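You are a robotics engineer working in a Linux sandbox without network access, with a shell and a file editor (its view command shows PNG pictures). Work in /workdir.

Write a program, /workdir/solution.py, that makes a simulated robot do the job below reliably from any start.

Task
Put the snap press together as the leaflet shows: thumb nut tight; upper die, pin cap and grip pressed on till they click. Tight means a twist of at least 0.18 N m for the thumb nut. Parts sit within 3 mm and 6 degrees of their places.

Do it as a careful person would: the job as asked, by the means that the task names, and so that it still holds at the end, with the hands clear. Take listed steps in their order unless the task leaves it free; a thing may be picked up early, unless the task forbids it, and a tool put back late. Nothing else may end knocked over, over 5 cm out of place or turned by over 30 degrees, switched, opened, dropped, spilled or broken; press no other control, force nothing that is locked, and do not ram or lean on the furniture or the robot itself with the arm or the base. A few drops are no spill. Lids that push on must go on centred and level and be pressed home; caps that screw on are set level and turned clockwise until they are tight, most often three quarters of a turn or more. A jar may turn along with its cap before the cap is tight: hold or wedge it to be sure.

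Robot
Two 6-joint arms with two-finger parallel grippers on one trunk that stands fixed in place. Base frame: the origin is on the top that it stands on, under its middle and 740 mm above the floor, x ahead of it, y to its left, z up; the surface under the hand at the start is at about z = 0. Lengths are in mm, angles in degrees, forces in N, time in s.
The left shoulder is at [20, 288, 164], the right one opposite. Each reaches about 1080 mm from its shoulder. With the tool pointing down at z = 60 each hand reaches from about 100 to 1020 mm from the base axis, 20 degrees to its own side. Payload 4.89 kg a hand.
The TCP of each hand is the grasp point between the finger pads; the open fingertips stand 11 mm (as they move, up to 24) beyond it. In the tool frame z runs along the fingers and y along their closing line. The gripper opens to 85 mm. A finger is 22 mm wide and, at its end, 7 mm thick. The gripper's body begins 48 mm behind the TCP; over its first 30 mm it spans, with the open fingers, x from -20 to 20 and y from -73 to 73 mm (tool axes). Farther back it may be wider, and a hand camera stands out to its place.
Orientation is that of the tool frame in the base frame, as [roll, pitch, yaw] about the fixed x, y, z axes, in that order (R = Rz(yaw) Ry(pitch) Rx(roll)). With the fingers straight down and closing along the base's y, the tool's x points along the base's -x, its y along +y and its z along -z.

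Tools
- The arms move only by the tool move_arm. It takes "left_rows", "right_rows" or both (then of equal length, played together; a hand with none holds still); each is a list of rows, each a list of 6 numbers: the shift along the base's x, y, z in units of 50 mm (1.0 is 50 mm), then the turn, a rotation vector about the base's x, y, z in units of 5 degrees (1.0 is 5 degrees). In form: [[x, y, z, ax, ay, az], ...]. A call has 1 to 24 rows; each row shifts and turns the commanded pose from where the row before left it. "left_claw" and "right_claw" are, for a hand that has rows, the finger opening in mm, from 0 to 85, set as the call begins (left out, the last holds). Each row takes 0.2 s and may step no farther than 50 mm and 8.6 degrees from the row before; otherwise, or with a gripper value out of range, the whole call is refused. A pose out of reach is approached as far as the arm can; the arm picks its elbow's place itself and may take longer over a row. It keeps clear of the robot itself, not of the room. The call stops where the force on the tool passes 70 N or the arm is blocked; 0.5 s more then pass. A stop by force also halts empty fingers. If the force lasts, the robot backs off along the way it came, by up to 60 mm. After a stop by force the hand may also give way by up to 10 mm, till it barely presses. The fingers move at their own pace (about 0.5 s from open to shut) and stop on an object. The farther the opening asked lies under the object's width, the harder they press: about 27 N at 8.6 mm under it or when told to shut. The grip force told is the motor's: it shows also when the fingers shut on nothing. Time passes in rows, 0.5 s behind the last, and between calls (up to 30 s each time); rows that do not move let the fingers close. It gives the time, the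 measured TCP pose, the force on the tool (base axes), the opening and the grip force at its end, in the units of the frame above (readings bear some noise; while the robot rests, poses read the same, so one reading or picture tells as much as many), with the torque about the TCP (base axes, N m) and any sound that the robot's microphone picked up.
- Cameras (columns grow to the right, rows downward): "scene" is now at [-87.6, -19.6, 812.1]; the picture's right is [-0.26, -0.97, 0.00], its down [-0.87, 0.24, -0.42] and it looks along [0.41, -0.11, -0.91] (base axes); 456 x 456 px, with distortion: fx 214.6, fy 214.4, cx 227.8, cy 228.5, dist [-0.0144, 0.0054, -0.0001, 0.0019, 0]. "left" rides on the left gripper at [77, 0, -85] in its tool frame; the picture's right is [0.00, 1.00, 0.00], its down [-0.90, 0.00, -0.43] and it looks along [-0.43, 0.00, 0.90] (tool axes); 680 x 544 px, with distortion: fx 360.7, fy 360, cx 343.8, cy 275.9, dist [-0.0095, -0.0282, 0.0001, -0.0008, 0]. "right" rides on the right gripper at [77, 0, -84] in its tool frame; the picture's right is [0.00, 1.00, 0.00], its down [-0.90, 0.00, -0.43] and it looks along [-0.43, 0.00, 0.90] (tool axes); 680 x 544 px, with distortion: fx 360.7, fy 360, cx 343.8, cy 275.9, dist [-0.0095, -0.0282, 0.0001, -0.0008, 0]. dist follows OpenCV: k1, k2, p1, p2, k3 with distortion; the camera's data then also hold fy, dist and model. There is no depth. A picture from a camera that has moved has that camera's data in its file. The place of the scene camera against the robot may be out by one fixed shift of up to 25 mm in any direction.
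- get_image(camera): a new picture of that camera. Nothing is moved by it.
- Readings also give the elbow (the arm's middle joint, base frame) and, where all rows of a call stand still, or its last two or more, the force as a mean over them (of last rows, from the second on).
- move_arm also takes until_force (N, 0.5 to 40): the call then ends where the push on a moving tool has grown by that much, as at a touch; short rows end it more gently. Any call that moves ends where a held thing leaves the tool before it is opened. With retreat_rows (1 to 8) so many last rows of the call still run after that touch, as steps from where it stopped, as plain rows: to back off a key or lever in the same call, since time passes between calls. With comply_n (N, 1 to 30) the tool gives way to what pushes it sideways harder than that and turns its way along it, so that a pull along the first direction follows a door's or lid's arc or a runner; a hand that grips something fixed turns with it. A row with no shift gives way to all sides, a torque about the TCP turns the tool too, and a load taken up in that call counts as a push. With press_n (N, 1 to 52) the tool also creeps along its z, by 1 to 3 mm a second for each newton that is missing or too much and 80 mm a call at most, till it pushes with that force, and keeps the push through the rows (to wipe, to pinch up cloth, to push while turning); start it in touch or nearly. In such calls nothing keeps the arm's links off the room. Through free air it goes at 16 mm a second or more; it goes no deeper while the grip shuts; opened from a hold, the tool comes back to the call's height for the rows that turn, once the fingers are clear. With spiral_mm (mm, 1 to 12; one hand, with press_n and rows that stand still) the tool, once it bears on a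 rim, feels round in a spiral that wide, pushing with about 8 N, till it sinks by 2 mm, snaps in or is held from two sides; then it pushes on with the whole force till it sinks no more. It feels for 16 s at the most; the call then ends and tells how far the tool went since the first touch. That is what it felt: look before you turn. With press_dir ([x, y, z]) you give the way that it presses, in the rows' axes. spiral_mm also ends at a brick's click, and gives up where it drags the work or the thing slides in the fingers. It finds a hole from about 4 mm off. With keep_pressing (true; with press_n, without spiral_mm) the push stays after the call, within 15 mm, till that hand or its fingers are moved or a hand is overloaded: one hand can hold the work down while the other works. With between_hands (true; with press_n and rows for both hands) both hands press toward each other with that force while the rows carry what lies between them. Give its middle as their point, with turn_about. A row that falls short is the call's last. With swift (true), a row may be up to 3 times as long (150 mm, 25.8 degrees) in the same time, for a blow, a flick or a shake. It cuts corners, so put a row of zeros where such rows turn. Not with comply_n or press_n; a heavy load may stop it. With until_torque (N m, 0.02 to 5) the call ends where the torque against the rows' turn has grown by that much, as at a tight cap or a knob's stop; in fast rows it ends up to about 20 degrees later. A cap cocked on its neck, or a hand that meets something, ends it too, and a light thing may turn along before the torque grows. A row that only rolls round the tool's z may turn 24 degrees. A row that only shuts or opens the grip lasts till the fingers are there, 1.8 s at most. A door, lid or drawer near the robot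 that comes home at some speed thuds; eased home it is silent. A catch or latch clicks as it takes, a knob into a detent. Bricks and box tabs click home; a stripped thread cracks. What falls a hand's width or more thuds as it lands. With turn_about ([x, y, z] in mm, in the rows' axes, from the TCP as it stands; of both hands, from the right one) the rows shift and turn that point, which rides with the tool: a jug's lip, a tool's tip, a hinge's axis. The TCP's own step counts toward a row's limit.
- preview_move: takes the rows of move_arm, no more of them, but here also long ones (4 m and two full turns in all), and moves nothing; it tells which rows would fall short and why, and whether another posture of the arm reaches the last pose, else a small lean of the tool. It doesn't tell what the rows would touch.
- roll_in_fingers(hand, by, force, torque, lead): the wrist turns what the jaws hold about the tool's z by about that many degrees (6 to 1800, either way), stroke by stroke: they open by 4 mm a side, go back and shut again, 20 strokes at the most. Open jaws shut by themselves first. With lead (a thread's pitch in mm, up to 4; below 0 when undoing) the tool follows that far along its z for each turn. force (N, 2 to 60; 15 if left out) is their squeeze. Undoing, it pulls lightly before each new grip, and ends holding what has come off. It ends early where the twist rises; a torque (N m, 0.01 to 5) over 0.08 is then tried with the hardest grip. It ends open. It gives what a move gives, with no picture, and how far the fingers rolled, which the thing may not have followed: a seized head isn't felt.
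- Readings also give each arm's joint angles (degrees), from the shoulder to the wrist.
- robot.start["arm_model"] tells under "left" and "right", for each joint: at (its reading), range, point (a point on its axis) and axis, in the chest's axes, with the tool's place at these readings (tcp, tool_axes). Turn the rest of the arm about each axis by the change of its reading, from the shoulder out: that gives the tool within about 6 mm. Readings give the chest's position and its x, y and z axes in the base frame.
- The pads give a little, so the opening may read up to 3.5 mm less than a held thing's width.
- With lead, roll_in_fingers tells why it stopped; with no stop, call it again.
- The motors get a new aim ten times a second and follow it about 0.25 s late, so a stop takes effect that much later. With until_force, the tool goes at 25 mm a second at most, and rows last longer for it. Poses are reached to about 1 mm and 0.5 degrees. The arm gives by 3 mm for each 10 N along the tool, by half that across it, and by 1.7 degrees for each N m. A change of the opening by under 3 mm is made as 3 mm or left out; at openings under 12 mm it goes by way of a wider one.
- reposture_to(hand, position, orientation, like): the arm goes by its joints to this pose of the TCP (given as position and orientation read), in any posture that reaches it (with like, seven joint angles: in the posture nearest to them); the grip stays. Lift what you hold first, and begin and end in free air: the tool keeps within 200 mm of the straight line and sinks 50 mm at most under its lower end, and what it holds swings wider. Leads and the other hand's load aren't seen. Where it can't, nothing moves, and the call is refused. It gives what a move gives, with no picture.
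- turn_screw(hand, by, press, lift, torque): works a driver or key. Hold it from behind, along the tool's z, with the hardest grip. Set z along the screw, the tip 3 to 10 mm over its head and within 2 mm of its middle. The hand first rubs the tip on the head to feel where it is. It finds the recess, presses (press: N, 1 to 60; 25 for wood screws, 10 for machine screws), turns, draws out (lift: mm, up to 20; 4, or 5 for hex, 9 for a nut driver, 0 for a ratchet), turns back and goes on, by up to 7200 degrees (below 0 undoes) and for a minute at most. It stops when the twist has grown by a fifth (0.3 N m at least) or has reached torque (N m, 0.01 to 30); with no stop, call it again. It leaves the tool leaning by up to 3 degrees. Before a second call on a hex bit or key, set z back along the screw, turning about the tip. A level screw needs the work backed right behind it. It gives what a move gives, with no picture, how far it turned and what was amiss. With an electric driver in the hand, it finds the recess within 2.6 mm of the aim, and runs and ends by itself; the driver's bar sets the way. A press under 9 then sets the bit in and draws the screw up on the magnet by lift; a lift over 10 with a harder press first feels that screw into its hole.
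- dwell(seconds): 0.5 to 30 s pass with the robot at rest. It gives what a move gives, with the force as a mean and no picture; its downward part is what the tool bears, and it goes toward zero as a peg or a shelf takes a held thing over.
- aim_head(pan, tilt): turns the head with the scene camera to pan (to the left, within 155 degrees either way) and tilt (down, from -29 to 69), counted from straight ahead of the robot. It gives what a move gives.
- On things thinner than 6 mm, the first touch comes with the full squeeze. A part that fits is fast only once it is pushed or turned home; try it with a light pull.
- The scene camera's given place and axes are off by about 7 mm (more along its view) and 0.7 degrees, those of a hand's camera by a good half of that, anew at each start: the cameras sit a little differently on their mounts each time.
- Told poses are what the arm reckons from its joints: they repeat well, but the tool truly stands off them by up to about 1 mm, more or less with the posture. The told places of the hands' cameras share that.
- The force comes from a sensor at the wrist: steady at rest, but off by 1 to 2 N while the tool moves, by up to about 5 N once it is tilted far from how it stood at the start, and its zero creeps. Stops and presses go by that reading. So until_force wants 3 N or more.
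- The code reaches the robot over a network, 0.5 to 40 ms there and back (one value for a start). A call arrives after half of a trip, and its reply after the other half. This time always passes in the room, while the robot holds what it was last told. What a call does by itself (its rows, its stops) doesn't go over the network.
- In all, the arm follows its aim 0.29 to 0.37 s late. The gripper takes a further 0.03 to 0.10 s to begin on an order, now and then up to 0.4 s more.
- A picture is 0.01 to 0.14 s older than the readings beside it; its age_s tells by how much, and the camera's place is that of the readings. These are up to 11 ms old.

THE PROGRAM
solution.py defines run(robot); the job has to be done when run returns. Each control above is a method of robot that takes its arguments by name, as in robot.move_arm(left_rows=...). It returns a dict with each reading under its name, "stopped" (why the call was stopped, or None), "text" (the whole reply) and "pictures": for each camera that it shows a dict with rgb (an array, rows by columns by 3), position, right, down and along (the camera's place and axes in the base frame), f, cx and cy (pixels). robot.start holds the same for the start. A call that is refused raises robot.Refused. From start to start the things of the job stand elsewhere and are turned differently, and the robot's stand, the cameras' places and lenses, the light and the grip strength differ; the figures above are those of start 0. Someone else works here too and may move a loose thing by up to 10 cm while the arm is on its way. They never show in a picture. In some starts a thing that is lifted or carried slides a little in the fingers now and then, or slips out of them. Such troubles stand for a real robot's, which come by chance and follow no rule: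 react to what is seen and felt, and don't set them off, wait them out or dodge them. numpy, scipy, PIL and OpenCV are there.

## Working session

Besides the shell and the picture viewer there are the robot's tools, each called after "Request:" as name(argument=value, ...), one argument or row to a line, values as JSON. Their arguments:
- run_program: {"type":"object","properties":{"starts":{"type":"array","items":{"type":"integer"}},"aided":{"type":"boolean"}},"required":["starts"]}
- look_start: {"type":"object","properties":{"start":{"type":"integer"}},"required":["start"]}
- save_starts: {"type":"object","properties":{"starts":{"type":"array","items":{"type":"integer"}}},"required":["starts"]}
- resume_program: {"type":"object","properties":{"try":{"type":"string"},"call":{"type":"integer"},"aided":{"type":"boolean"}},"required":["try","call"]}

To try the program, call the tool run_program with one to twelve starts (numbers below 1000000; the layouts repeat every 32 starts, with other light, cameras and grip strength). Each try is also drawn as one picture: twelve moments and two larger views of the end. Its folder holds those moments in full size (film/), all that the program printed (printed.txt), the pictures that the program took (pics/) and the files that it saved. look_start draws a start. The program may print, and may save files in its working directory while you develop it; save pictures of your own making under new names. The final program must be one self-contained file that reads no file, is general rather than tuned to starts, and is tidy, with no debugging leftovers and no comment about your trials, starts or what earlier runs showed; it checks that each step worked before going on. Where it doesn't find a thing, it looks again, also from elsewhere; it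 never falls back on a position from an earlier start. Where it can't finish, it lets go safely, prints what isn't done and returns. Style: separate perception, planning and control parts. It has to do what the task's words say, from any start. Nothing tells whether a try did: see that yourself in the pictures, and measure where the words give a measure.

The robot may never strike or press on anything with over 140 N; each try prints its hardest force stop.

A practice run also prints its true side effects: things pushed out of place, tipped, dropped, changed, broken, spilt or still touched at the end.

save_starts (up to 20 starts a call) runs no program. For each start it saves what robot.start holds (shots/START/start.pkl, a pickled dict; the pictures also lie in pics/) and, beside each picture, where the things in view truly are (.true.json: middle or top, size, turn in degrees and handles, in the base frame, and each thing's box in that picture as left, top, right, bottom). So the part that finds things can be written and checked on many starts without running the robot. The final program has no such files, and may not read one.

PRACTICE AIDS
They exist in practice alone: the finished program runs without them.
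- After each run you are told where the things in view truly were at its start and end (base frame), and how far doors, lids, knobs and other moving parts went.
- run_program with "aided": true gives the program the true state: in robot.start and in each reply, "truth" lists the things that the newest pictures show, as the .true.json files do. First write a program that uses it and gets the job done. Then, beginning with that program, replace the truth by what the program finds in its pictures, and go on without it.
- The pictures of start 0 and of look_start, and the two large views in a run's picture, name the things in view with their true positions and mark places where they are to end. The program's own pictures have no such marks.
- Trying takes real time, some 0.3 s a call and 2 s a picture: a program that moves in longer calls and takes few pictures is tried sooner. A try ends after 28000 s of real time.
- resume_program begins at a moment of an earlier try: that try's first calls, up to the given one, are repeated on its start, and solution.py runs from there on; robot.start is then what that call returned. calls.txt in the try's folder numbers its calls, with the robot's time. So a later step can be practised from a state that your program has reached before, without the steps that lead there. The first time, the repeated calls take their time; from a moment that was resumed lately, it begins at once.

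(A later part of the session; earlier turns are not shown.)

```bash
cd /workdir && cat src/e_control.py src/f_workshop.py
```

```text
# =============================================================================
# Control
# =============================================================================

def fits_a_row(a, b):
    return np.linalg.norm((b - a)[:3, 3]) < 46 and np.linalg.norm(rotation_vector(b @ inverse(a))) < 8.4


def rows_through(poses):
    return np.round([[*(b - a)[:3, 3] / 50, *rotation_vector(b @ inverse(a)) / 5]
                     for a, b in zip(poses, poses[1:])], 5).tolist()


def drive(ways, claws=None, **options):
    """Runs hands through their poses, a row for each; tells whether a touch that was asked for ended it."""
    leader = next(iter(ways))
    for first in range(0, len(ways[leader]), 24):
        parts = {hand: poses[first:first + 24] for hand, poses in ways.items()}
        call = {hand.side + "_rows": rows_through([hand.aim] + part) for hand, part in parts.items()}
        call.update({hand.side + "_claw": float(np.clip(claw, 0, FULL_OPENING))
                     for hand, claw in (claws or {}).items() if claw is not None})
        reply = leader.robot.move_arm(**call, **options)
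        leader.readings.update(reply)
        stop = reply["stopped"]
        for hand, part in parts.items():
            hand.aim = part[-1]
            hand.clicks += any(sound in str(reply.get("heard")) for sound in ("click", "snap"))
            short = f"{hand.side} hand out of reach" in reply["text"]
            if short and not stop and hand.strays(3):
                stop = "fell short of its aim"
            if short or stop or "press_n" in options:
                hand.aim = hand.pose
        if stop and "left the tool" in stop:
            raise Trouble("the part has slipped out of the fingers")
        if stop and "asked" not in stop and "spiral_mm" not in options:
            raise Trouble(f"the {leader.side} arm {stop}")
        if stop:
            return True
    return False


class Hand:
    """One arm with its gripper and camera.

    aim is the pose that the arm is being told to keep; in contact it lies
    beyond the measured pose by as much as the arm gives.  load is the thing in
    the fingers, handle where they hold it, and held its pose in the tool frame.
    """

    def __init__(self, robot, side, readings):
        self.robot, self.side, self.readings = robot, side, readings
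        self.camera = Camera()
        self.aim = self.pose
        self.load, self.handle, self.held = None, None, SAME
        self.clicks = 0

    @property
    def pose(self):
        pose = shift(*self.readings[self.side + "_position"])
        pose[:3, :3] = Rotation.from_euler("xyz", self.readings[self.side + "_orientation"], degrees=True).as_matrix()
        return pose

    @property
    def opening(self):
        return float(np.clip(self.readings[self.side + "_opening"], 0, FULL_OPENING + 1))

    @property
    def force(self):
        return np.array(self.readings[self.side + "_contact_force"], float)

    @property
    def twist(self):
        """The torque on the tool about the vertical, in N m."""
        return self.readings[self.side + "_wrist_torque"][2]

    @property
    def holds(self):
        """Whether the fingers are as far apart as their load is wide."""
        return abs(self.opening - self.handle.width) < 3.5

    def carrying(self, pose):
        """The tool pose that puts the load at this pose."""
        return pose @ inverse(self.held)

    def picture(self):
        self.rest(1)
        return self.robot.get_image(camera=self.side)["pictures"][self.side]

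    def play(self, poses, claw=None, **options):
        return drive({self: poses}, {self: claw}, **options)

    def line(self, goal, step=25.0, **options):
        """Moves straight to a pose, by so many mm a row."""
        count = max(np.linalg.norm(goal[:3, 3] - self.aim[:3, 3]) / step,
                    np.linalg.norm(rotation_vector(goal @ inverse(self.aim))) / min(7, 2 * step), 0.5)
        return self.play([between(self.aim, goal, share) for share in spread(0, 1, 1 / count)[1:]], **options)

    def feel(self, goal, force=8):
        """Moves slowly to a pose; tells whether it met something on the way."""
        behind = self.force @ unit((goal - self.aim)[:3, 3])
        return self.line(goal, 5, until_force=force + float(np.clip(behind - 3, 0, 25)))

    def creep(self, goal):
        """Moves slowly to a pose, on a way that should be free."""
        if self.feel(goal):
            raise Trouble(f"the {self.side} hand touched something on its way")

    def relax(self):
        """Gives way to whatever the hand is pushing or pulling on."""
        for _ in range(4):
            self.aim = self.pose
            self.rest(3)
            if np.linalg.norm(self.force) < 10:
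                return
            self.line(shift(*5 * unit(self.force)) @ self.pose, 3)

    def rest(self, rows=2, claw=None):
        """Stands still, so that the fingers finish moving and the force is a mean."""
        self.play([self.aim] * rows, claw)

    def strays(self, by):
        """Whether the measured pose is off the aim by more than so many mm or degrees."""
        error = inverse(self.aim) @ self.pose
        return max(np.linalg.norm(error[:3, 3]), np.linalg.norm(rotation_vector(error))) > by

    def settle(self, goal):
        """In free air: brings the measured pose to a goal.

        The arm doesn't follow very small steps, so it comes anew from a little way off.
        """
        for _ in range(3):
            if np.allclose(self.aim, goal) and not self.strays(0.5):
                break
            if self.strays(0.5):
                self.aim = between(self.aim, self.pose, 1 if self.strays(1.2) else 0.6)
            self.play([between(self.aim, goal, 0.5) @ shift(0, 0, -1.5), goal @ shift(0, 0, -1.5), goal, goal])

    def grip(self):
        """Shuts the fingers and waits till they have stopped."""
        self.rest(1, claw=0)
        for _ in range(3):
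            if self.readings[self.side + "_grip_force"] > 15:
                break
            self.rest(2)

    def follow(self, postures):
        """Travels through postures that were planned from where the arm stands; tells whether the robot would."""
        if self.strays(1.2):
            self.aim = self.pose
        poses = [self.aim]
        for a, b in zip(postures, postures[1:]):
            for count in range(1, 200) if np.any(a != b) else ():
                leg = [arm_chain(self.side, a + (b - a) * step / count)[0] for step in range(1, count + 1)]
                if all(map(fits_a_row, poses[-1:] + leg, leg)):
                    poses += leg + leg[-1:]
                    break
        poses = poses[1:-1] or poses
        rows = rows_through([self.aim] + poses[::-math.ceil(len(poses) / 24)][::-1])
        if "fall short" in self.robot.preview_move(**{self.side + "_rows": rows})["text"]:
            return False
        self.play(poses)
        return True


# =============================================================================
# The job
# =============================================================================

FOUND, SURE = 0.42, 0.55
PRESS_SHARPNESS = 0.3
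LEAFLET_ZONE = Box((455, 800), (-700, 400), (0, 290)).solid
UNSEEN = LEAFLET_ZONE + Box((120, 460), (-700, 700), (0, 110)).solid


class Workshop:
    """What is known of the bench, and the two hands that look at it and move over it."""

    def __init__(self, robot):
        readings = dict(robot.start)
        self.hands = {side: Hand(robot, side, readings) for side in SIDES}
        self.things = {}
        self.mounted = []
        self.misses = collections.Counter()
        self.ruled_out = collections.defaultdict(list)
        self.clutter = UNSEEN

    @property
    def known(self):
        for hand in self.hands.values():
            if hand.load:
                hand.load.pose = hand.pose @ hand.held
        return list(self.things.values())

    @property
    def press(self):
        return self.things["press"]

    @property
    def boards(self):
        return [self.things[name] for name in ("small board", "lever board") if name in self.things]

    @property
    def loose(self):
        return [thing for thing in self.known if thing.name in PARTS and thing.name not in self.mounted]

    @property
    def bench_ends(self):
        return BENCH_ENDS.solids.moved(shift(0, self.press.pose[1, 3], 0)) if "press" in self.things else Solids()

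    def move_press(self, pose):
        """Notes a new pose of the press, and with it of all that is mounted on it."""
        move = pose @ inverse(self.press.pose)
        for name in ["press", "press board", *self.mounted]:
            self.things[name].pose = move @ self.things[name].pose

    def next_part(self):
        return next((name for name in PARTS if name not in self.mounted), None)

    def other(self, hand):
        return next(other for other in self.hands.values() if other is not hand)

    def nearest_hand(self, point):
        return self.hands["left" if point[1] > self.press.pose[1, 3] else "right"]

    def obstacles(self, *without):
        things = solids_of(thing for thing in self.known if thing not in without)
        return ROOM.solids + self.bench_ends + self.clutter + things

    def lasting_obstacles(self, hand, *without):
        """What is in a hand's way even when the other one has made room."""
        other = self.other(hand)
        return self.obstacles(*without) + arm_solids(other.side, self.parking(other), FULL_OPENING)

    def stopovers(self, thing):
        return stopovers(thing, self.press, self.boards, self.obstacles(thing))

    def space(self, hand, opening=None):
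        other = self.other(hand)
        obstacles = self.obstacles(hand.load) + arm_solids(other.side, other.pose, other.opening)
        load = placed(hand.held, hand.load.model.balls) if hand.load else Shape.balls
        return Space(hand.side, obstacles, hand.opening if opening is None else opening, load=load)

    # --- Moving

    def withdraw(self, hand):
        """Takes a hand straight out into free air; where it meets something, it goes back and tries another way."""
        start = hand.pose
        out = self.space(hand).way_out(start)
        if out is start:
            return
        for goal in (out, shift(0, 0, 20) @ start @ shift(0, 0, -30), start @ shift(0, 0, -30), shift(0, 0, 30) @ start):
            if goal is not None:
                hand.aim = hand.pose
                if not hand.feel(goal):
                    return
                hand.line(start, 5)
        raise Trouble(f"the {hand.side} hand is caught")

    def parking(self, hand):
        """The tool pose at which a hand is out of the other one's way."""
        return shift(500, self.press.pose[1, 3] + 430 * SIDES[hand.side], 400) @ leaning(180, 0)

    def crosses(self, hand, goal, opening):
        """Takes a hand through free air, its fingers no wider apart than need be; tells whether there was a way."""
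        if opening < hand.opening - 1 and self.space(hand, opening).hand_gap(hand.pose) > AMPLE_GAP:
            hand.rest(1, opening)
        if not any(map(hand.follow, self.space(hand).routes(hand.pose, goal))):
            return False
        if abs(opening - hand.opening) > 1 and not hand.load:
            hand.rest(1, opening)
        return True

    def goes(self, hand, goal, claw=None):
        """Takes a hand to a pose, or to the free air straight before it; tells whether there was a way."""
        other, opening = self.other(hand), hand.opening if claw is None else claw
        beside = Space(hand.side, arm_solids(other.side, other.pose, other.opening), opening)
        end, joints = self.space(hand, opening).way_out(goal), arm_joints(hand.side, goal, LIMP)
        if end is None or joints is None or beside.gap(joints) < 4:
            return False
        self.withdraw(hand)
        return self.crosses(hand, end, opening)

    def park(self, hand):
        """Takes a hand out of the way; if the other one bars it, that one goes first."""
        if not self.goes(hand, self.parking(hand)):
            self.goes(self.other(hand), self.parking(self.other(hand)))
            self.travel(hand, self.parking(hand), give_way=False)

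    def travel(self, hand, goal, claw=None, give_way=True):
        """Takes a hand to a pose, or to the free air straight before it; the other hand may have to give way."""
        if self.goes(hand, goal, claw):
            return
        if not give_way:
            raise Trouble(f"the {hand.side} arm finds no free way")
        self.park(self.other(hand))
        self.travel(hand, goal, claw, give_way=False)

    # --- Looking

    def look(self, hand):
        picture = hand.picture()
        grippers = [Thing(each.side, hand_model(round(each.opening), each is not hand), each.pose)
                    for each in self.hands.values()]
        return View(picture, hand.camera, grippers, Thing("pads", pad_model(hand.opening), hand.pose))

    def look_from(self, hand, choices, keep_off=Solids()):
        """A view from the first of these tool poses that the hand can get to, in a list."""
        space = Space(hand.side, self.space(hand).obstacles + keep_off, FULL_OPENING)
        for pose in itertools.islice(filter(space.admits, choices), 4):
            if self.crosses(hand, pose, FULL_OPENING):
                return [self.look(hand)]
        return []

    def look_towards(self, hand, target, distance, heading, tilt):
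        """A view of a place from about this distance and direction, in a list."""
        self.withdraw(hand)
        changes = sorted(itertools.product((0, 40), (0, -15, 15, -30, 30), (0, -10, 10)), key=np.linalg.norm)
        return self.look_from(hand, (viewpoint(target, *np.add((distance, heading, tilt), change))
                                     for change in changes))

    def look_at(self, hand, thing, eyes=(), distances=(170, 230), tilts=(40, 25), keep_off=Solids()):
        """The view of a thing that adds most to those from these places, in a list."""
        self.withdraw(hand)
        other = self.other(hand)
        blockers = (solids_of(each for each in self.known if each.name != thing.name).grown(-1) + self.clutter
                    + arm_solids(other.side, other.pose, other.opening))
        return self.look_from(hand, viewpoints(hand.side, hand.pose, thing, blockers, eyes, distances, tilts), keep_off)

    def sweep(self, hand):
        """Views of the hand's half of the bench."""
        side = SIDES[hand.side]
        target = self.press.pose[:3, 3] + (0, 280 * side, 10)
        self.park(self.other(hand))
        return self.look_towards(hand, target, 330, 0, 30) + self.look_towards(hand, target, 330, 90 * side, 25)

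    def circle(self, hand):
        """Views of the press from three sides."""
        target = self.press.pose[:3, 3] + 100 * UP
        return [view for distance, heading, tilt in ((270, 20, 20), (250, 80, 50), (250, 140, 35))
                for view in self.look_towards(hand, target, distance, -heading * SIDES[hand.side], tilt)]

    def add(self, name, model, views, region, upright_only=False, merit=FOUND):
        """Searches views for a thing, and keeps it if it is found."""
        tried = self.homes(name) + [thing.pose for thing in self.known if thing.name == name]
        results = search(Thing(name, model, SAME), views, self.known, region, upright_only, tried)
        if results and results[0][0] > merit:
            self.things[name] = results[0][1]
        return name in self.things

    def find_press(self):
        views = []
        for ahead, aside, tilt in ((330, 240, 0), (300, 170, 15), (380, 280, 0)):
            for side, hand in self.hands.items():
                views += self.look_towards(hand, (ahead, aside * SIDES[side], 0), 440, 0, tilt)
            if self.add("press", PRESS, views, ((200, 480), (-300, 300), (PRESS.centre[2],) * 2), True):
                self.things["press board"] = Thing("press board", PRESS_BOARD, self.press.pose)
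                return views
        raise Trouble("the press is not to be seen")

    def survey(self):
        """Finds the press, learns how the cameras sit, and takes stock of the bench."""
        self.things, self.clutter = {}, UNSEEN
        for hand in self.hands.values():
            hand.aim = hand.pose
            hand.line(shift(0, 0, 350 - hand.pose[2, 3]) @ hand.pose, 40)
        views, close = self.find_press(), []
        for hand in self.hands.values():
            views += self.sweep(hand)
            close += self.circle(hand)
        calibrate(self.press, close, self.known)
        self.things["press board"].pose = self.press.pose
        for view in views:
            view.refresh()
        self.take_stock(views + close)

    def look_round(self):
        """Looks anew at the press and the bench."""
        views, close = [], []
        for hand in self.hands.values():
            views += self.sweep(hand)
            close += self.circle(hand)
        self.track_press(close, self.hands["right"])
        self.take_stock(views + close)

    def take_stock(self, views):
        """Finds the leaflet, the boards, the loose parts and what else is in the way."""
        middle = self.press.pose[1, 3]
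        at_home = [name for name in NESTED
                   if name not in self.mounted and (name not in self.things or self.is_at_home(self.things[name]))]
        for name, model, ahead in (("leaflet", LEAFLET, (450, 650)), ("small board", SMALL_BOARD, (220, 460)),
                                   ("lever board", LEVER_BOARD, (220, 460))):
            self.add(name, model, views, (ahead, (middle - 420, middle + 420), (model.centre[2],) * 2), True, 0.55)
        self.things.update({name: Thing(name, MODELS[name], home) for name in at_home for home in self.homes(name)})
        for name in sorted(PARTS, key=lambda name: (MODELS[name].colour == "wire", -MODELS[name].radius)):
            if name not in self.mounted and not (name in at_home and name in self.things):
                self.add(name, MODELS[name], views, ((150, 490), (middle - 500, middle + 450), (8, 44)))
        self.clutter = heaps(views, self.known)
        if "leaflet" not in self.things:
            self.clutter += LEAFLET_ZONE

    def track_press(self, views, hand):
        """Corrects the pose of the press as the arm of the first view reckons; if it is gone, this hand seeks it."""
        press = self.press.at(shift(*self.press.pose[:2, 3], 0) @ turn(0, 0, rotation_vector(self.press.pose)[2]))
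        seen = sightings(press, views, self.known)
        fit(seen, [(press, (3, 3, 0.7, 0.1, 0.1, 1.5))] + [(view, BETWEEN_ARMS) for view in views[1:]],
            (10, 6, 4, 3, 2))
        if sharpness(seen) > PRESS_SHARPNESS:
            self.move_press(press.pose)
            return
        x, y, z = press.centre
        views = [view for heading in (0, -60 * SIDES[hand.side])
                 for view in self.look_towards(hand, (x, y, z), 400, heading, 25)]
        others = [thing for thing in self.known if thing.name not in ("press board", *self.mounted)]
        for merit, found in search(press, views, others, ((x - 130, x + 130), (y - 130, y + 130), (z, z)), True)[:1]:
            if merit > FOUND:
                self.move_press(found.pose)
        raise Trouble("the press has been moved")

    def check_press(self):
        """Has a free hand make sure, from well away, that the press is where it is thought to be."""
        for hand in self.hands.values():
            if not hand.load and (views := self.look_at(hand, self.press, distances=(300, 360), tilts=(35, 20))):
                self.track_press(views, hand)
                return

    def guesses(self, name, views):
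        """Yields places to look for a part at: where it was, round about in these views, then anywhere."""
        thing, middle = Thing(name, MODELS[name], SAME), self.press.pose[1, 3]
        if name in self.things:
            thing = self.things.pop(name)
            yield thing
            x, y, _ = thing.centre
            around = (x - 130, x + 130), (y - 130, y + 130), (8, 44)
            yield from candidates(search(thing, views, self.known, around, ruled_out=self.ruled_out[name]), 1)
        first = self.nearest_hand(thing.centre)
        views = []
        for hand in (first, self.other(first)):
            views += self.sweep(hand) + self.circle(hand)
            everywhere = (0, 720), (middle - 640, middle + 640), (8, 44)
            certain = [other for other in self.known if other not in self.loose or self.is_at_home(other)]
            results = search(thing, views, certain, everywhere, tried=self.homes(name), ruled_out=self.ruled_out[name])
            yield from candidates(results, 3)

    def homes(self, name):
        """The pose of a part on its board, in a list, if it has a place there."""
        board, home = HOMES.get(name, (None, None))
        return [self.things[board].pose @ home] if board in self.things else []

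    def is_at_home(self, thing):
        return any(thing.is_near(home, 7, 10) for home in self.homes(thing.name))

    def rivals(self, thing):
        """The other loose parts that are believed to be where this one is."""
        return [other for other in self.loose if np.linalg.norm(other.centre - thing.centre) < 12]

    def least_merit(self, thing):
        """Grey parts have many look-alikes, so they have to show better, till they have been missed a few times."""
        doubtful = thing.model.colour == "grey" and not self.is_at_home(thing)
        return FOUND + doubtful * 0.03 * max(3 - self.misses[thing.name], 0)

    def finds(self, name):
        """Yields (merit, thing, views) for what looks like a part from close by; stops when one is sure."""
        seen = []
        for guess in self.guesses(name, seen):
            self.ruled_out[name].append(guess)
            for again in (False, True):
                views = self.close_ups(guess)
                seen += views
                if len(views) < 2:
                    break
                region = [(middle - reach, middle + reach) for middle, reach in zip(guess.centre, (20, 20, 12))]
                known = [other for other in self.known if other not in self.rivals(guess)]
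                merit, guess = search(guess, views, known, region, tried=[guess.pose, *self.homes(name)])[0]
                if merit < 0.3:
                    break
                if merit > self.least_merit(guess):
                    yield merit, guess, views
                    if merit > SURE or self.is_at_home(guess) or (again and guess.model.is_round):
                        return

    def locate(self, name):
        """Finds a loose part afresh; gives the views that show it.

        After a miss it turns to other places, and after the next one it begins anew.
        """
        last = {name: self.things[name]} if name in self.things else {}
        if self.misses[name] % 2 == 0:
            self.ruled_out[name].clear()
        for _, thing, views in by_score(self.finds(name), 1):
            for rival in self.rivals(thing):
                del self.things[rival.name]
            self.things[name] = thing
            self.clutter = self.clutter.without(thing.balls, 15)
            self.ruled_out[name].clear()
            return views
        self.things.update(last)
        self.misses[name] += 1
        raise Trouble(f"the {name} is not to be found")

    def close_ups(self, guess):
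        """Two views of where a part is thought to be; they also correct the pose of the board that it is on."""
        self.things[guess.name], views = guess, []
        first = self.nearest_hand(guess.centre)
        for hand in (first, first, self.other(first), self.other(first)):
            if len(views) < 2:
                views += self.look_at(hand, guess, [view.eye for view in views],
                                      (170, 230) if guess.model.radius < 50 else (210, 260))
        for board in self.boards:
            if np.linalg.norm(board.centre - guess.centre) < board.model.radius + 30:
                fit(sightings(board, views, self.known), [(board, (1, 1, 0, 0, 0, 0.5))])
        del self.things[guess.name]
        return views
```

```bash
cd /workdir && cat src/g_job.py; cat dev/wrap.py | head -150
```

```text
ATTEMPTS = 9
SEEN_WELL = 0.3
TIGHT, FIRM = 0.24, 0.42
SEAT_PLAY = 3.5
SEAT_PLAYS = {"thumb nut": 1.2, "return spring": 2.5}


class Assembly:
    """The steps of the leaflet.

    stance is the tool pose that was last tried.  When a step keeps failing,
    the room that the camera took there is shunned, so that the plan changes.
    When there is no plan, daring tells how much closer the hands may come to things.
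    """

    def __init__(self, shop):
        self.shop = shop
        self.clicked = set()
        self.stance, self.shunned, self.daring = SAME, Solids(), 0
        self.taken_at = {}

    # --- Places

    def braces(self, helper, name, place, obstacles):
        back, point = BACKS[name]
        return braces(helper.side, carry(self.shop.things[back].pose, point), -place.way, obstacles)

    def place_of(self, name):
        """Where a part is to be let go; for the nut that is the start of the thread."""
        shop, part = self.shop, PARTS[name]
        seat = part.seat @ shift(0, 0, THREAD_LENGTH * (name == "thumb nut"))
        place = Place(shop.things[part.host], seat, seat[:3, 2] * part.lead)
        if name not in BACKS:
            return place
        return replace(place, helpers={
            shop.other(helper).side: arm_solids(helper.side, brace, 0).moved(SAME, -14)
            for helper in shop.hands.values()
            for brace in itertools.islice(self.braces(helper, name, place, shop.obstacles()), 1)})

    def obstacles(self, hand, thing):
        return self.shop.lasting_obstacles(hand, thing).moved(SAME, self.daring) + self.shunned

    def suited(self, hand, place):
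        """A place as turned to suit the way the load is held, or None if there is no such turn."""
        obstacles = self.obstacles(hand, hand.load).moved(SAME, 1)
        setting = plan_seat(hand.load.name, hand.side, hand.handle, hand.held, place, obstacles)
        return setting and setting[1]

    def next_move(self, thing, place):
        shop = self.shop
        near = shop.nearest_hand(thing.centre)
        obstacles = {hand.side: self.obstacles(hand, thing) for hand in (near, shop.other(near))}
        if move := plan_move(thing, place, shop.stopovers(thing), obstacles):
            return move
        if len(self.shunned.rows):
            self.shunned = Solids()
        elif self.daring < 2:
            self.daring += 1
        else:
            raise Trouble(f"there is no way to take the {thing.name}")
        return self.next_move(thing, place)

    def sits(self, name, place):
        thing = self.shop.things[name]
        if name == "thumb nut" and thing.is_near(place.pose @ shift(0, 0, -THREAD_LENGTH * 0.7), 3, 6):
            return True
        return self.is_at(thing, place.pose) and (name not in BACKS or name in self.clicked)

    def is_at(self, thing, pose):
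        """What has clicked is home on its host, and may have swung with it."""
        return thing.is_near(pose, *((8, 10) if thing.name in self.clicked else (3, 6)))

    # --- Taking parts and letting them go

    def pick(self, hand, thing, handle, grasp, views, lift):
        shop = self.shop
        self.stance = thing.pose @ grasp
        shop.travel(hand, thing.pose @ grasp, handle.width + PICK_PLAY)
        for _ in range(2):
            views.append(shop.look(hand))
            if not follow_up(thing, views, shop.known):
                raise Trouble(f"the {thing.name} has been moved")
            hand.creep(thing.pose @ grasp)
            hand.settle(thing.pose @ grasp)
        hand.grip()
        if thing.name not in self.taken_at or thing.centre[2] < PLATE_TOP:
            self.taken_at[thing.name] = hand.pose
        hand.load, hand.handle = thing, handle
        hand.held = as_gripped(thing.model, handle, inverse(hand.pose) @ thing.pose)
        if not hand.holds or hand.feel(shift(*lift) @ hand.pose, 12):
            self.release(hand)
            raise Trouble(f"the {thing.name} didn't come with the fingers")

    def release(self, hand):
        thing = hand.load
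        thing.pose = hand.pose @ hand.held
        hand.load = None
        hand.rest(1, claw=max(hand.opening, hand.handle.width) + RELEASE_PLAY)
        self.shop.withdraw(hand)

    def lay_down(self, hand, spots=()):
        """Puts the load down at the first of these places, or of any others, that suits the way it is held.

        Failing that, the hand feels its way back down to where it took the load.
        """
        shop = self.shop
        origin = Place(shop.press, inverse(shop.press.pose) @ self.taken_at[hand.load.name] @ hand.held, 70 * UP)
        spots = itertools.chain(spots, shop.stopovers(hand.load))
        spot = next(filter(None, (self.suited(hand, spot) for spot in spots)), origin)
        self.stance = hand.carrying(spot.poised)
        shop.travel(hand, self.stance)
        self.slide(hand, spot, 4)
        self.release(hand)

    def fetch(self, name, place):
        """Gives a hand that holds a part in a way that suits its place, or None if the part sits there already."""
        shop = self.shop
        for _ in range(5):
            for hand in shop.hands.values():
                if hand.load and hand.load.name == name and self.suited(hand, place):
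                    return hand
                if hand.load:
                    self.lay_down(hand)
            views, thing = shop.locate(name), shop.things[name]
            if name == "return spring" and thing.pose[2, 2] < -0.3:
                thing.pose = thing.about_centre(turn(180, 0, 0)).pose
            if self.sits(name, place):
                return None
            side, handle, grasp, goal = self.next_move(thing, place)
            self.pick(shop.hands[side], thing, handle, grasp, views, place.way_back(thing))
            if goal is not place:
                self.lay_down(shop.hands[side], [goal])
        raise Trouble(f"the {name} can't be taken in a way that suits its place")

    # --- Lining up

    def gauge(self, hand, place, views):
        """Measures how the load sits in the fingers, and where its host is, most of all where they are to meet."""
        shop, thing, host, known = self.shop, hand.load, place.host, self.shop.known
        shop.track_press(views, shop.other(hand))
        pinch = hand.pose @ shift(0, 0, fingertip(hand.opening) - 8)
        thing.pose = slid(thing, pinch, views, known)
        press, mate = shop.press.at(shop.press.pose), host.at(host.pose)
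        seen = sightings(press, views, known) + sightings(thing, views, known)
        freedoms = [(thing, IN_FINGERS, pinch), (press, (1, 1, 0.5, 0.05, 0.05, 0.5))]
        if host is not shop.press:
            seen += sightings(mate, views, known)
            freedoms.append((mate, (0.7, 0.7, 0.7, 1.5, 1.5, 0 if host.model.is_round else 1.5), host.pose))
        fit(seen, freedoms + [(view, BETWEEN_ARMS) for view in views[1:]], (10, 6, 4, 3, 2, 2), place.poised[:3, 3])
        if sharpness(sightings(thing, views, known)) > SEEN_WELL:
            hand.held = inverse(hand.pose) @ thing.pose
            shop.move_press(press.pose)
            if host is not shop.press:
                host.pose = mate.pose

    def measure(self, hand, place):
        """Has both hands look at the load by its place."""
        shop, thing = self.shop, hand.load
        views = [shop.look(hand)]
        at_seat = arm_solids(hand.side, hand.carrying(place.pose), hand.opening + RELEASE_PLAY)
        eyes = [thing.centre + hand.pose[:3, :3] @ way for way in ((1, 0, 0), (1, 0, 1), (0, 0, 1), (1, 0, -1))]
        for _ in range(2):
            views += shop.look_at(shop.other(hand), thing, eyes, (170, 210, 260), (75, 60, 45, 30), at_seat)
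            eyes = [views[-1].eye]
        self.gauge(hand, place, views)

    def line_up(self, hand, place):
        """Brings the load before its place and measures it there; gives the place as turned to suit the grasp."""
        for _ in range(3):
            turned = self.suited(hand, place)
            if turned is None:
                break
            self.stance = hand.carrying(turned.poised)
            self.shop.travel(hand, hand.carrying(turned.poised))
            if hand.feel(hand.carrying(turned.poised)):
                hand.line(shift(*-8 * turned.way) @ hand.pose, 4)
            self.measure(hand, turned)
            if hand.load.at(hand.pose @ hand.held).is_near(turned.poised, 5, 5):
                hand.settle(hand.carrying(turned.poised))
                return turned
        raise Trouble(f"the {hand.load.name} can't be lined up as it is held")

    # --- Putting parts in

    def depth_left(self, hand, place):
        return (place.pose - hand.pose @ hand.held)[:3, 3] @ place.way

    def slide(self, hand, place, force=6):
        """Moves the load along its way in till it meets something; gives how far it is from the seat."""
        hand.line(shift(*2.5 * place.way) @ hand.carrying(place.pose), 2.5, until_force=force)
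        return self.depth_left(hand, place)

    def back_off(self, hand, place):
        """Draws the load back the way it went in; tells whether it came."""
        hand.aim = start = hand.pose
        stuck = hand.feel(shift(*(self.depth_left(hand, place) - np.linalg.norm(place.entry)) * place.way) @ start)
        if stuck:
            hand.line(start, 5)
        return not stuck

    def insert(self, hand, place):
        """Slides the load up to its seat; where it catches, it feels round for the way in."""
        for _ in range(4):
            caught = self.slide(hand, place)
            if caught < SEAT_PLAYS.get(hand.load.name, SEAT_PLAY):
                return
            hand.play([hand.aim] * 2, press_n=8, press_dir=place.way.tolist(), spiral_mm=3)
            left = self.depth_left(hand, place)
            if left > caught - 1.2:
                break
            place = place.at(shift(*left * place.way) @ hand.pose @ hand.held)
        if left > SEAT_PLAY:
            raise Trouble(f"the {hand.load.name} doesn't go in")

    def insert_lever(self, hand, place):
        """Lowers the lever into the fork; where it catches on a cheek, it tries a little to the side."""
        for aside in (0, 0.6, -0.6, 0, 1.1, -1.1, 1.6, -1.6, 2.1, -2.1):
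            tried = place.at(place.pose @ shift(aside, 0, 0))
            hand.settle(hand.carrying(tried.poised))
            if self.slide(hand, tried, 4) < SEAT_PLAY:
                return
        raise Trouble("the press lever doesn't go in")

    def brace(self, hand, place):
        """Sets the other hand's shut fingertips behind what takes this one's load."""
        shop, helper = self.shop, self.shop.other(hand)
        obstacles = shop.space(helper).obstacles + arm_solids(hand.side, hand.carrying(place.pose), hand.opening)
        brace = next(self.braces(helper, hand.load.name, place, obstacles), None)
        if brace is None:
            raise Trouble(f"there is no room for both hands at the {hand.load.name}")
        poised = hand.aim
        helper.rest(1, claw=0)
        shop.travel(helper, brace)
        helper.creep(brace)
        if not np.allclose(hand.aim, poised):
            shop.travel(hand, poised, give_way=False)
            hand.creep(poised)
        if not helper.line(shift(*-(BRACE_LEAD + 9) * place.way) @ brace, 1.5, until_force=3):
            raise Trouble(f"the {helper.side} hand has missed the {BACKS[hand.load.name][0]}")

    def press_home(self, hand, place):
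        """Pushes the load on against the other hand till it clicks."""
        self.brace(hand, place)
        helper, way = self.shop.other(hand), place.way
        stay, free, clicks = helper.pose, hand.force, hand.clicks
        self.insert(hand, place)
        while hand.clicks == clicks and (free - hand.force) @ way < 36 and self.depth_left(hand, place) > -5:
            yielded = (helper.pose - stay)[:3, 3] @ way
            drive({hand: [shift(*way) @ hand.aim] * 3, helper: [shift(*-(0.5 + yielded) * way) @ helper.aim] * 3})
        if hand.clicks > clicks:
            self.clicked.add(hand.load.name)
        drive({hand: [hand.pose] * 2, helper: [shift(*share * way) @ stay for share in (0, 3)]})
        if hand.load.name not in self.clicked:
            raise Trouble(f"the {hand.load.name} doesn't click")

    def straighten(self, hand, lever):
        """Swings the lever, by the grip on it, into the middle of the play that it has in the fork."""
        pivot = self.shop.press.pose @ PARTS[lever.name].seat
        x, y, _ = carry(inverse(pivot) @ hand.pose @ hand.held, hand.load.model.centre)
        hand.feel(pivot @ turn(0, 0, -math.degrees(math.atan2(x, -y))) @ inverse(pivot) @ hand.pose)
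        lever.pose = pivot

    def inspect(self, name, pose):
        """Makes sure, from two sides, that a part which was let go has this pose."""
        shop, thing = self.shop, self.shop.things[name]
        views = [shop.look(hand) for hand in shop.hands.values()]
        for hand in (*shop.hands.values(), *shop.hands.values(), None):
            freedoms = [(thing, (2, 2, 2, 1.5, 1.5, 0 if thing.model.is_round else 1.5))]
            fit(sightings(thing, views, shop.known) + sightings(shop.press, views, shop.known),
                freedoms + [(view, BETWEEN_ARMS) for view in views], (6, 4, 3, 2))
            sights = [view.eye - thing.centre for view in views
                      if sharpness(sightings(thing, [view], shop.known)) > SEEN_WELL]
            if any(20 < angle_between(*pair) < 160 for pair in itertools.combinations(sights, 2)):
                if self.is_at(thing, pose):
                    return
                break
            if hand:
                views += shop.look_at(hand, thing, [view.eye for view in views], tilts=(70, 50, 30))
        raise Trouble(f"the {name} doesn't sit at its place")

    def mount(self, name):
        """Puts a part on the press."""
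        place = self.place_of(name)
        hand = self.fetch(name, place)
        if hand is None:
            return
        place = self.line_up(hand, place)
        put_in = self.press_home if name in BACKS else self.insert_lever if name == "press lever" else self.insert
        try:
            put_in(hand, place)
        except Trouble:
            if name in self.clicked or not hand.holds or not self.back_off(hand, place):
                self.release(hand)
            raise
        if name == "lever grip":
            self.straighten(hand, place.host)
        self.release(hand)
        self.shop.withdraw(self.shop.other(hand))
        self.inspect(name, place.pose)

    # --- The thumb nut

    def stroke(self, hand, poses, twist):
        """Turns the nut through these poses and goes back.

        Gives the angle after which the twist was reached or the nut stood tight (infinite if neither),
        and how far aside the nut seems to be from where it was taken to be.
        """
        free = hand.force
        hand.grip()
        if abs(hand.opening - KNURL.width) > 3.5:
            hand.rest(1, claw=KNURL.width + RELEASE_PLAY)
            raise Trouble("the fingers missed the thumb nut")
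        push = hand.force - free
        reached = hand.play(poses[1:], until_torque=twist)
        push, borne = push + hand.force, hand.twist
        hand.rest(1, claw=KNURL.width + RELEASE_PLAY)
        push, borne = push - hand.force, borne - hand.twist
        got_to = np.argmin([angle_between(pose[:3, 1], hand.pose[:3, 1]) for pose in poses])
        hand.play(poses[got_to::-1])
        angle = got_to * angle_between(poses[0][:3, 1], poses[1][:3, 1])
        return angle if reached or abs(borne) > TIGHT else math.inf, push * (0.06, 0.06, 0)

    def tighten(self, name):
        """Screws the nut down till it resists from the start of a stroke, then firmly home."""
        shop = self.shop
        nut, seat = shop.things[name], shop.press.pose @ PARTS[name].seat
        hand, poses = max(((hand, plan_stroke(hand.side, seat, self.obstacles(hand, nut)))
                           for hand in shop.hands.values()), key=lambda plan: len(plan[1]))
        if len(poses) < 7:
            self.shunned = Solids()
            raise Trouble(f"there is no room to turn the {name}")
        self.stance = poses[0]
        shop.travel(hand, poses[0], KNURL.width + RELEASE_PLAY)
        hand.creep(poses[0])
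        resisted = 0
        for _ in range(4000 // (STROKE_STEP * (len(poses) - 1))):
            angle, aside = self.stroke(hand, poses, TIGHT)
            poses = [shift(*aside) @ pose for pose in poses]
            hand.play(poses[:1])
            resisted = resisted + 1 if angle < 40 else max(resisted - 1, 0)
            slow = [between(a, b, share / 4) for a, b in zip(poses[:6], poses[1:]) for share in range(4)]
            if angle < 40 and self.stroke(hand, slow, FIRM)[0] < math.inf or resisted == 5:
                nut.pose = seat
                shop.withdraw(hand)
                self.inspect(name, seat)
                return
        raise Trouble(f"the {name} doesn't get tight")

    # --- The whole

    def recover(self):
        """Brings both hands into free air; they open on what they have lost or what holds fast."""
        for hand in self.shop.hands.values():
            hand.relax()
            if hand.load and not (hand.holds and attempt(self.shop.withdraw, hand)):
                self.release(hand)
            self.shop.withdraw(hand)

    def empty_hands(self):
        self.recover()
        for hand in self.shop.hands.values():
            if hand.load:
                self.lay_down(hand)

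    def review(self):
        """Takes a fresh look at the bench, and strikes the last parts off the list if they no longer sit."""
        shop = self.shop
        self.empty_hands()
        shop.look_round()
        for name in shop.mounted[::-1]:
            try:
                self.inspect(name, shop.things[name].pose)
                return
            except Trouble:
                shop.mounted.remove(name)

    def step(self, name, failures):
        """Does a step of the leaflet that has failed so many times before."""
        if failures:
            self.recover()
            self.shop.check_press()
        self.daring = 0
        if failures < 2:
            self.shunned = Solids()
        else:
            self.shunned += Box((70, 110), (-22, 22), (-125, -80), frame=self.stance).solid
        self.mount(name)
        if name == "thumb nut":
            self.tighten(name)
        self.shop.mounted.append(name)

    def assemble(self):
        """Follows the leaflet till it is done or a step keeps failing."""
        failures = collections.Counter()
        for name in iter(self.shop.next_part, None):
            if failures[name] == ATTEMPTS:
                return
            if not attempt(self.step, name, failures[name]):
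                failures[name] += 1
                if failures[name] in (3, 6):
                    attempt(self.review)

    def stand_clear(self):
        """Puts down what is still held, and takes the hands away from the press."""
        attempt(self.empty_hands)
        for hand in self.shop.hands.values():
            attempt(self.shop.park, hand)


def attempt(action, *arguments):
    """Tells whether an action went through; if not, prints why."""
    try:
        action(*arguments)
        return True
    except Exception as trouble:
        print(f"Trouble: {trouble}.")
        return False


def run(robot):
    shop = Workshop(robot)
    job = Assembly(shop)
    if any(attempt(shop.survey) for _ in range(3)):
        job.assemble()
        job.stand_clear()
    left = [name for name in PARTS if name not in shop.mounted]
    print("Not done: " + ", ".join(left) + "." if left else "The snap press is put together.")


# ---------------------------------------------------------------- dev wrapper
import pickle, base64, zlib, time, traceback, re
from PIL import Image
np.set_printoptions(precision=2, suppress=True, linewidth=200)
def dsc(P): return f'h{math.degrees(math.atan2(P[1,2],P[0,2])):.0f} t{angle_between(P[:3,2],-UP):.0f} cam{"up" if P[2,0]>=0 else "dn"}'
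def six(p): return np.r_[p[:3,3],rotation_vector(p)]
class Proxy:
    def __init__(s, robot, n=0):
        s._r=robot; s.n=n; s.start=robot.start; s.Refused=robot.Refused; s.verbose=False; s.truth={}; s.t=robot.start.get('t',0); s.shots=[]
        s.truth.update({t['name']:t for t in robot.start.get('truth') or []})
    def __getattr__(s, k):
        f=getattr(s._r,k)
        def call(**a):
            r=f(**a); s.n+=1; s.t=r.get('t',s.t); s.last=r
            s.truth.update({t['name']:t for t in r.get('truth') or []})
            known={'t','text','stopped','pictures','truth','chest position','chest axes','head pan, tilt'}
            extra={q:v for q,v in r.items() if q not in known and (not q.startswith(('left','right','stopped in')) or 'reach' in q)}
            if k=='preview_move':
                if 'short' in r['text']: log('   PREVIEW',r['text'][:200])
                return r
            if k!='get_image' and (s.verbose or 'spiral_mm' in a or r['stopped'] or extra or 'click' in r['text'] or 'thud' in r['text']):
                o={q:v for q,v in a.items() if not q.endswith('rows')}
                msg=' '.join(f"{d[0]}:p{np.array(r[d+'_position'])} F{np.array(r[d+'_contact_force'])} T{np.array(r[d+'_wrist_torque'])} o{r[d+'_opening']} g{r[d+'_grip_force']}" for d in('left','right') if d+'_rows' in a or a.get('hand')==d)
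                log(f'   [{k}] {o} {msg} stop={(r["stopped"] or '').replace('the force on the tool changed by as much as was asked; the commanded pose now lies on the row','ASKED').replace("'s line, as far along as the tool got",'')} {extra or ""}')
                if s.verbose==2: log(r['text'])
                elif 'spiral_mm' in a: log('   ',[l for l in r['text'].splitlines() if ':' not in l[:22] or 'spiral' in l or 'felt' in l])
            return r
        return call
PX=None; TILES=[]; SHOTS=[]
LOG=[]
def log(*a): LOG.append(f'#{PX.n} t{PX.t:.0f} '+' '.join(map(str,a)))
def tile(v,things,others=None,size=300,pad=14,label='',focus=None):
    others=others or Solids(); P=[]
    for t in things: P.append(v.outline(t,Solids.union([others]+[o.solids for o in things if o is not t]))[1])
    uv=np.vstack(P); f=v.project(carry(focus.pose,np.vstack(focus.model.hulls))) if focus else uv
    if not len(f): return np.zeros((size,size,3),np.uint8)
    c=(f.min(0)+f.max(0))/2; S=size/((f.max(0)-f.min(0)).max()+2*pad)
    M=np.array([[S,0,size/2-S*c[0]],[0,S,size/2-S*c[1]]])
    im=cv2.warpAffine((255*np.clip(v.image,0,1)**.75).astype(np.uint8),M,(size,size),flags=cv2.INTER_CUBIC)
    for q in uv:
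        x,y=np.round(M[:,:2]@q+M[:,2]).astype(int)
        if 0<x<size and 0<y<size: im[y-1:y+1,x-1:x+1]=(255,0,255)
    cv2.putText(im,label,(3,14),0,.45,(0,255,255)); return im
def flush_tiles():
    for k in range(0,len(TILES),24):
        ims=TILES[k:k+24]
        while len(ims)%6: ims.append(np.zeros_like(ims[0]))
        Image.fromarray(np.vstack([np.hstack(ims[i:i+6]) for i in range(0,len(ims),6)])).save(f'tiles{k//24}.jpg',quality=88)
    pickle.dump(SHOTS,open('shots.pkl','wb'))
TN={'press':'press frame','small board':'small parts board','leaflet':'press leaflet'}
def against(t):
    q=PX.truth.get(TN.get(t.name,t.name))
    s=f'{t.name} c{t.centre} ax{t.pose[:3,2]}'
    return s+(f' err{t.centre-q["centre"]} tilt {q["tilt"]}' if q else '')
def state_of(job):
    s=job.shop
    return dict(things={n:t.pose for n,t in s.things.items()},clutter=s.clutter.rows.astype(np.float32),job={k:v for k,v in vars(job).items() if k not in('shop','shunned')},shunned=job.shunned.rows,
      shop={k:v for k,v in vars(s).items() if k not in('things','clutter','hands','ruled_out')},
      hands={d:dict(cam=h.camera.pose,cast=h.camera.cast,aim=h.aim,held=h.held,handle=h.load and PARTS[h.load.name].handles.index(h.handle),load=h.load and h.load.name) for d,h in s.hands.items()},n=PX.n)
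ALL=lambda:{**MODELS,'press':PRESS,'press board':PRESS_BOARD,'small board':SMALL_BOARD,'lever board':LEVER_BOARD,'leaflet':LEAFLET}
def restore(job,st):
    s=job.shop; s.things={n:Thing(n,ALL()[n],p) for n,p in st['things'].items()}; s.clutter=Solids(st['clutter']); vars(job).update(st['job']); vars(s).update(st['shop'])
    for d,h in s.hands.items():
        q=st['hands'][d]; h.camera.pose=q['cam']; h.camera.cast=q['cast']; h.aim=q['aim']; h.held=q['held']; h.load=s.things.get(q['load'])
        if h.load: h.handle=PARTS[h.load.name].handles[q.get('handle') or 0]
    s.mounted=[n for n in s.mounted if n in PARTS]; job.shunned=Solids(st.get('shunned',()))
    PX.n=CALL or st['n']
def mark(label=''):
    pickle.dump(state_of(JOB),open(f'state{PX.n}.pkl','wb')); log('== state',label)
def patch(cls,name,after=None,before=None):
    f=getattr(cls,name)
    def g(self,*a,**k):
        if before: before(self,*a,**k)
        t0=time.process_time(); r=f(self,*a,**k)
        if after: after(self,r,time.process_time()-t0,*a,**k)
        return r
    setattr(cls,name,g)
def _pic(h,r,dt): h._pic=r
patch(Hand,'picture',_pic)
def _look(s,v,dt,h):
    v.n=PX.n; v.side=h.side
    SHOTS.append(dict(n=PX.n,side=h.side,picture={k:x for k,x in h._pic.items() if k!='rgb'},hands={d:(q.pose,q.opening) for d,q in s.hands.items()},cam=h.camera.pose,cast=h.camera.cast,
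        things={t.name:t.pose for t in s.known},truth=PX.last.get('truth'),load={d:q.load and q.load.name for d,q in s.hands.items()}))
patch(Workshop,'look',_look)
def show(views,things,label,focus=None,pad=14):
    for v in views: TILES.append(tile(v,things,solids_of(t for t in JOB.shop.known if t not in things),label=f'{v.n}{v.side[0]} {label}',focus=focus or things[0],pad=pad))
_search=search
def search(thing,views,*a,**k):
    t0=time.process_time(); R=_search(thing,views,*a,**k)
    if R: log(f'  search {R[0][0]:.2f} {against(R[0][1])} {time.process_time()-t0:.0f}s')
    else: log('  search nothing',thing.name)
    return R
_plan=plan_move
def plan_move(thing,place,spots,ob):
    t0=time.process_time(); r=_plan(thing,place,spots,ob)
    if r is None: log(f'  plan none {time.process_time()-t0:.0f}s')
    else:
        side,h,g,goal=r; tip=carry(inverse(h.frame)@g,(0,0,24))
        log(f'  plan {side} w{h.width} to {"seat" if goal is place else goal.host.name+str(goal.pose[:3,3])} tip r{np.hypot(*tip[:2]):.1f} h{tip[2]:.1f} pick {dsc(thing.pose@g)} {time.process_time()-t0:.0f}s')
    return r
_cal=calibrate
def calibrate(press,views,known):
    m=_cal(press,views,known); log(f'  calib {m:.2f}',against(press),*[six(c.pose) for c in dict.fromkeys(v.camera for v in views)]); return m
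_fu=follow_up
def follow_up(thing,views,known):
    c=thing.centre; r=_fu(thing,views,known); m=sharpness(sightings(thing,views[-1:],known)); log(f'  follow {m:.2f} d{thing.centre-c}',against(thing)); show(views[-1:],[thing],f'follow {m:.2f}'); return r
def retry(f,*a):
    for k in range(3):
        try: return f(*a)
        except Trouble as e: log('TROUBLE',e)
    raise Trouble('gave up')
def _loc(s,views,dt,name): show(views,[s.things[name]],name)
patch(Workshop,'locate',_loc)
def _tp(s,r,dt,views,hand): log('  press',[round(float(sharpness(sightings(s.press,[v],s.known))),2) for v in views],six(s.press.pose),(PX.truth.get('press frame') or {}).get('centre'))
patch(Workshop,'track_press',_tp)
def _g0(s,h,pl,views): s._held=h.held
def _g(s,m,dt,h,pl,views):
    host=pl.host
    m=sharpness(sightings(h.load,views,s.shop.known))
    d=h.held@shift(*h.load.model.centre); e=s._held@shift(*h.load.model.centre); del s._held
    log(f'  gauge {m:.2f} {dsc(h.pose)} views {len(views)} d{d[:3,3]-e[:3,3]} r{rotation_vector(d@inverse(e))} slack',*[six(v.pose)[:3] for v in views],against(h.load),'| host',six(inverse(s.shop.press.pose)@host.pose)[:3])
    show(views,list(dict.fromkeys([h.load,host,s.shop.press])),f'{h.load.name} {m:.2f}',pad=40)
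patch(Assembly,'gauge',_g,_g0)
patch(Assembly,'pick',lambda s,r,dt,h,t,*a:(log(f'  picked {t.name} opening {h.opening} cpu {dt:.0f}s'),mark('picked '+t.name)))
patch(Assembly,'slide',lambda s,r,dt,h,pl,*a,**k:log(f'  slide left {r:.2f} F{h.force} off',np.r_[(h.pose@h.held-pl.pose)[:3,3],rotation_vector(h.pose@h.held@inverse(pl.pose))]))
_inspect=Assembly.inspect
def _in(s,name,pose):
    views=[]; old=Workshop.look
    def look(w,h): views.append(old(w,h)); return views[-1]
    Workshop.look=look
    try: _inspect(s,name,pose)
    finally:
        Workshop.look=old; t=s.shop.things[name]; m=[round(float(sharpness(sightings(t,[v],s.shop.known))),2) for v in views]
        log(f'  inspect {m} off {t.centre-t.at(pose).centre}',against(t)); show(views,[t],f'insp',pad=25)
Assembly.inspect=_in
def attempt(action,*a):
    try: action(*a)
    except Trouble as e:
        log('TROUBLE',*[x for x in a[:1] if isinstance(x,str)],':',e,'@',[x.name for x in traceback.extract_tb(e.__traceback__) if x.name not in('g','attempt')],*[f'{d[0]}:{h.pose[:3,3]} {dsc(h.pose)} o{h.opening} F{h.force}' for d,h in JOB.shop.hands.items()]); mark('trouble'); FAILS.append(e)
        if len(FAILS)>=MAXFAIL: raise
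        return False
    except Exception as e: log('BUG',*a[:1],traceback.format_exc()[-900:]); mark('bug'); raise
    if action.__name__=='step':
        log('DONE',a[0]); mark(a[0]+' done')
        if a[0]==LAST: raise Trouble('enough')
    return True
FAILS=[]; MAXFAIL=8; LAST=None
def _st(s,r,dt,h,poses,tw):
```

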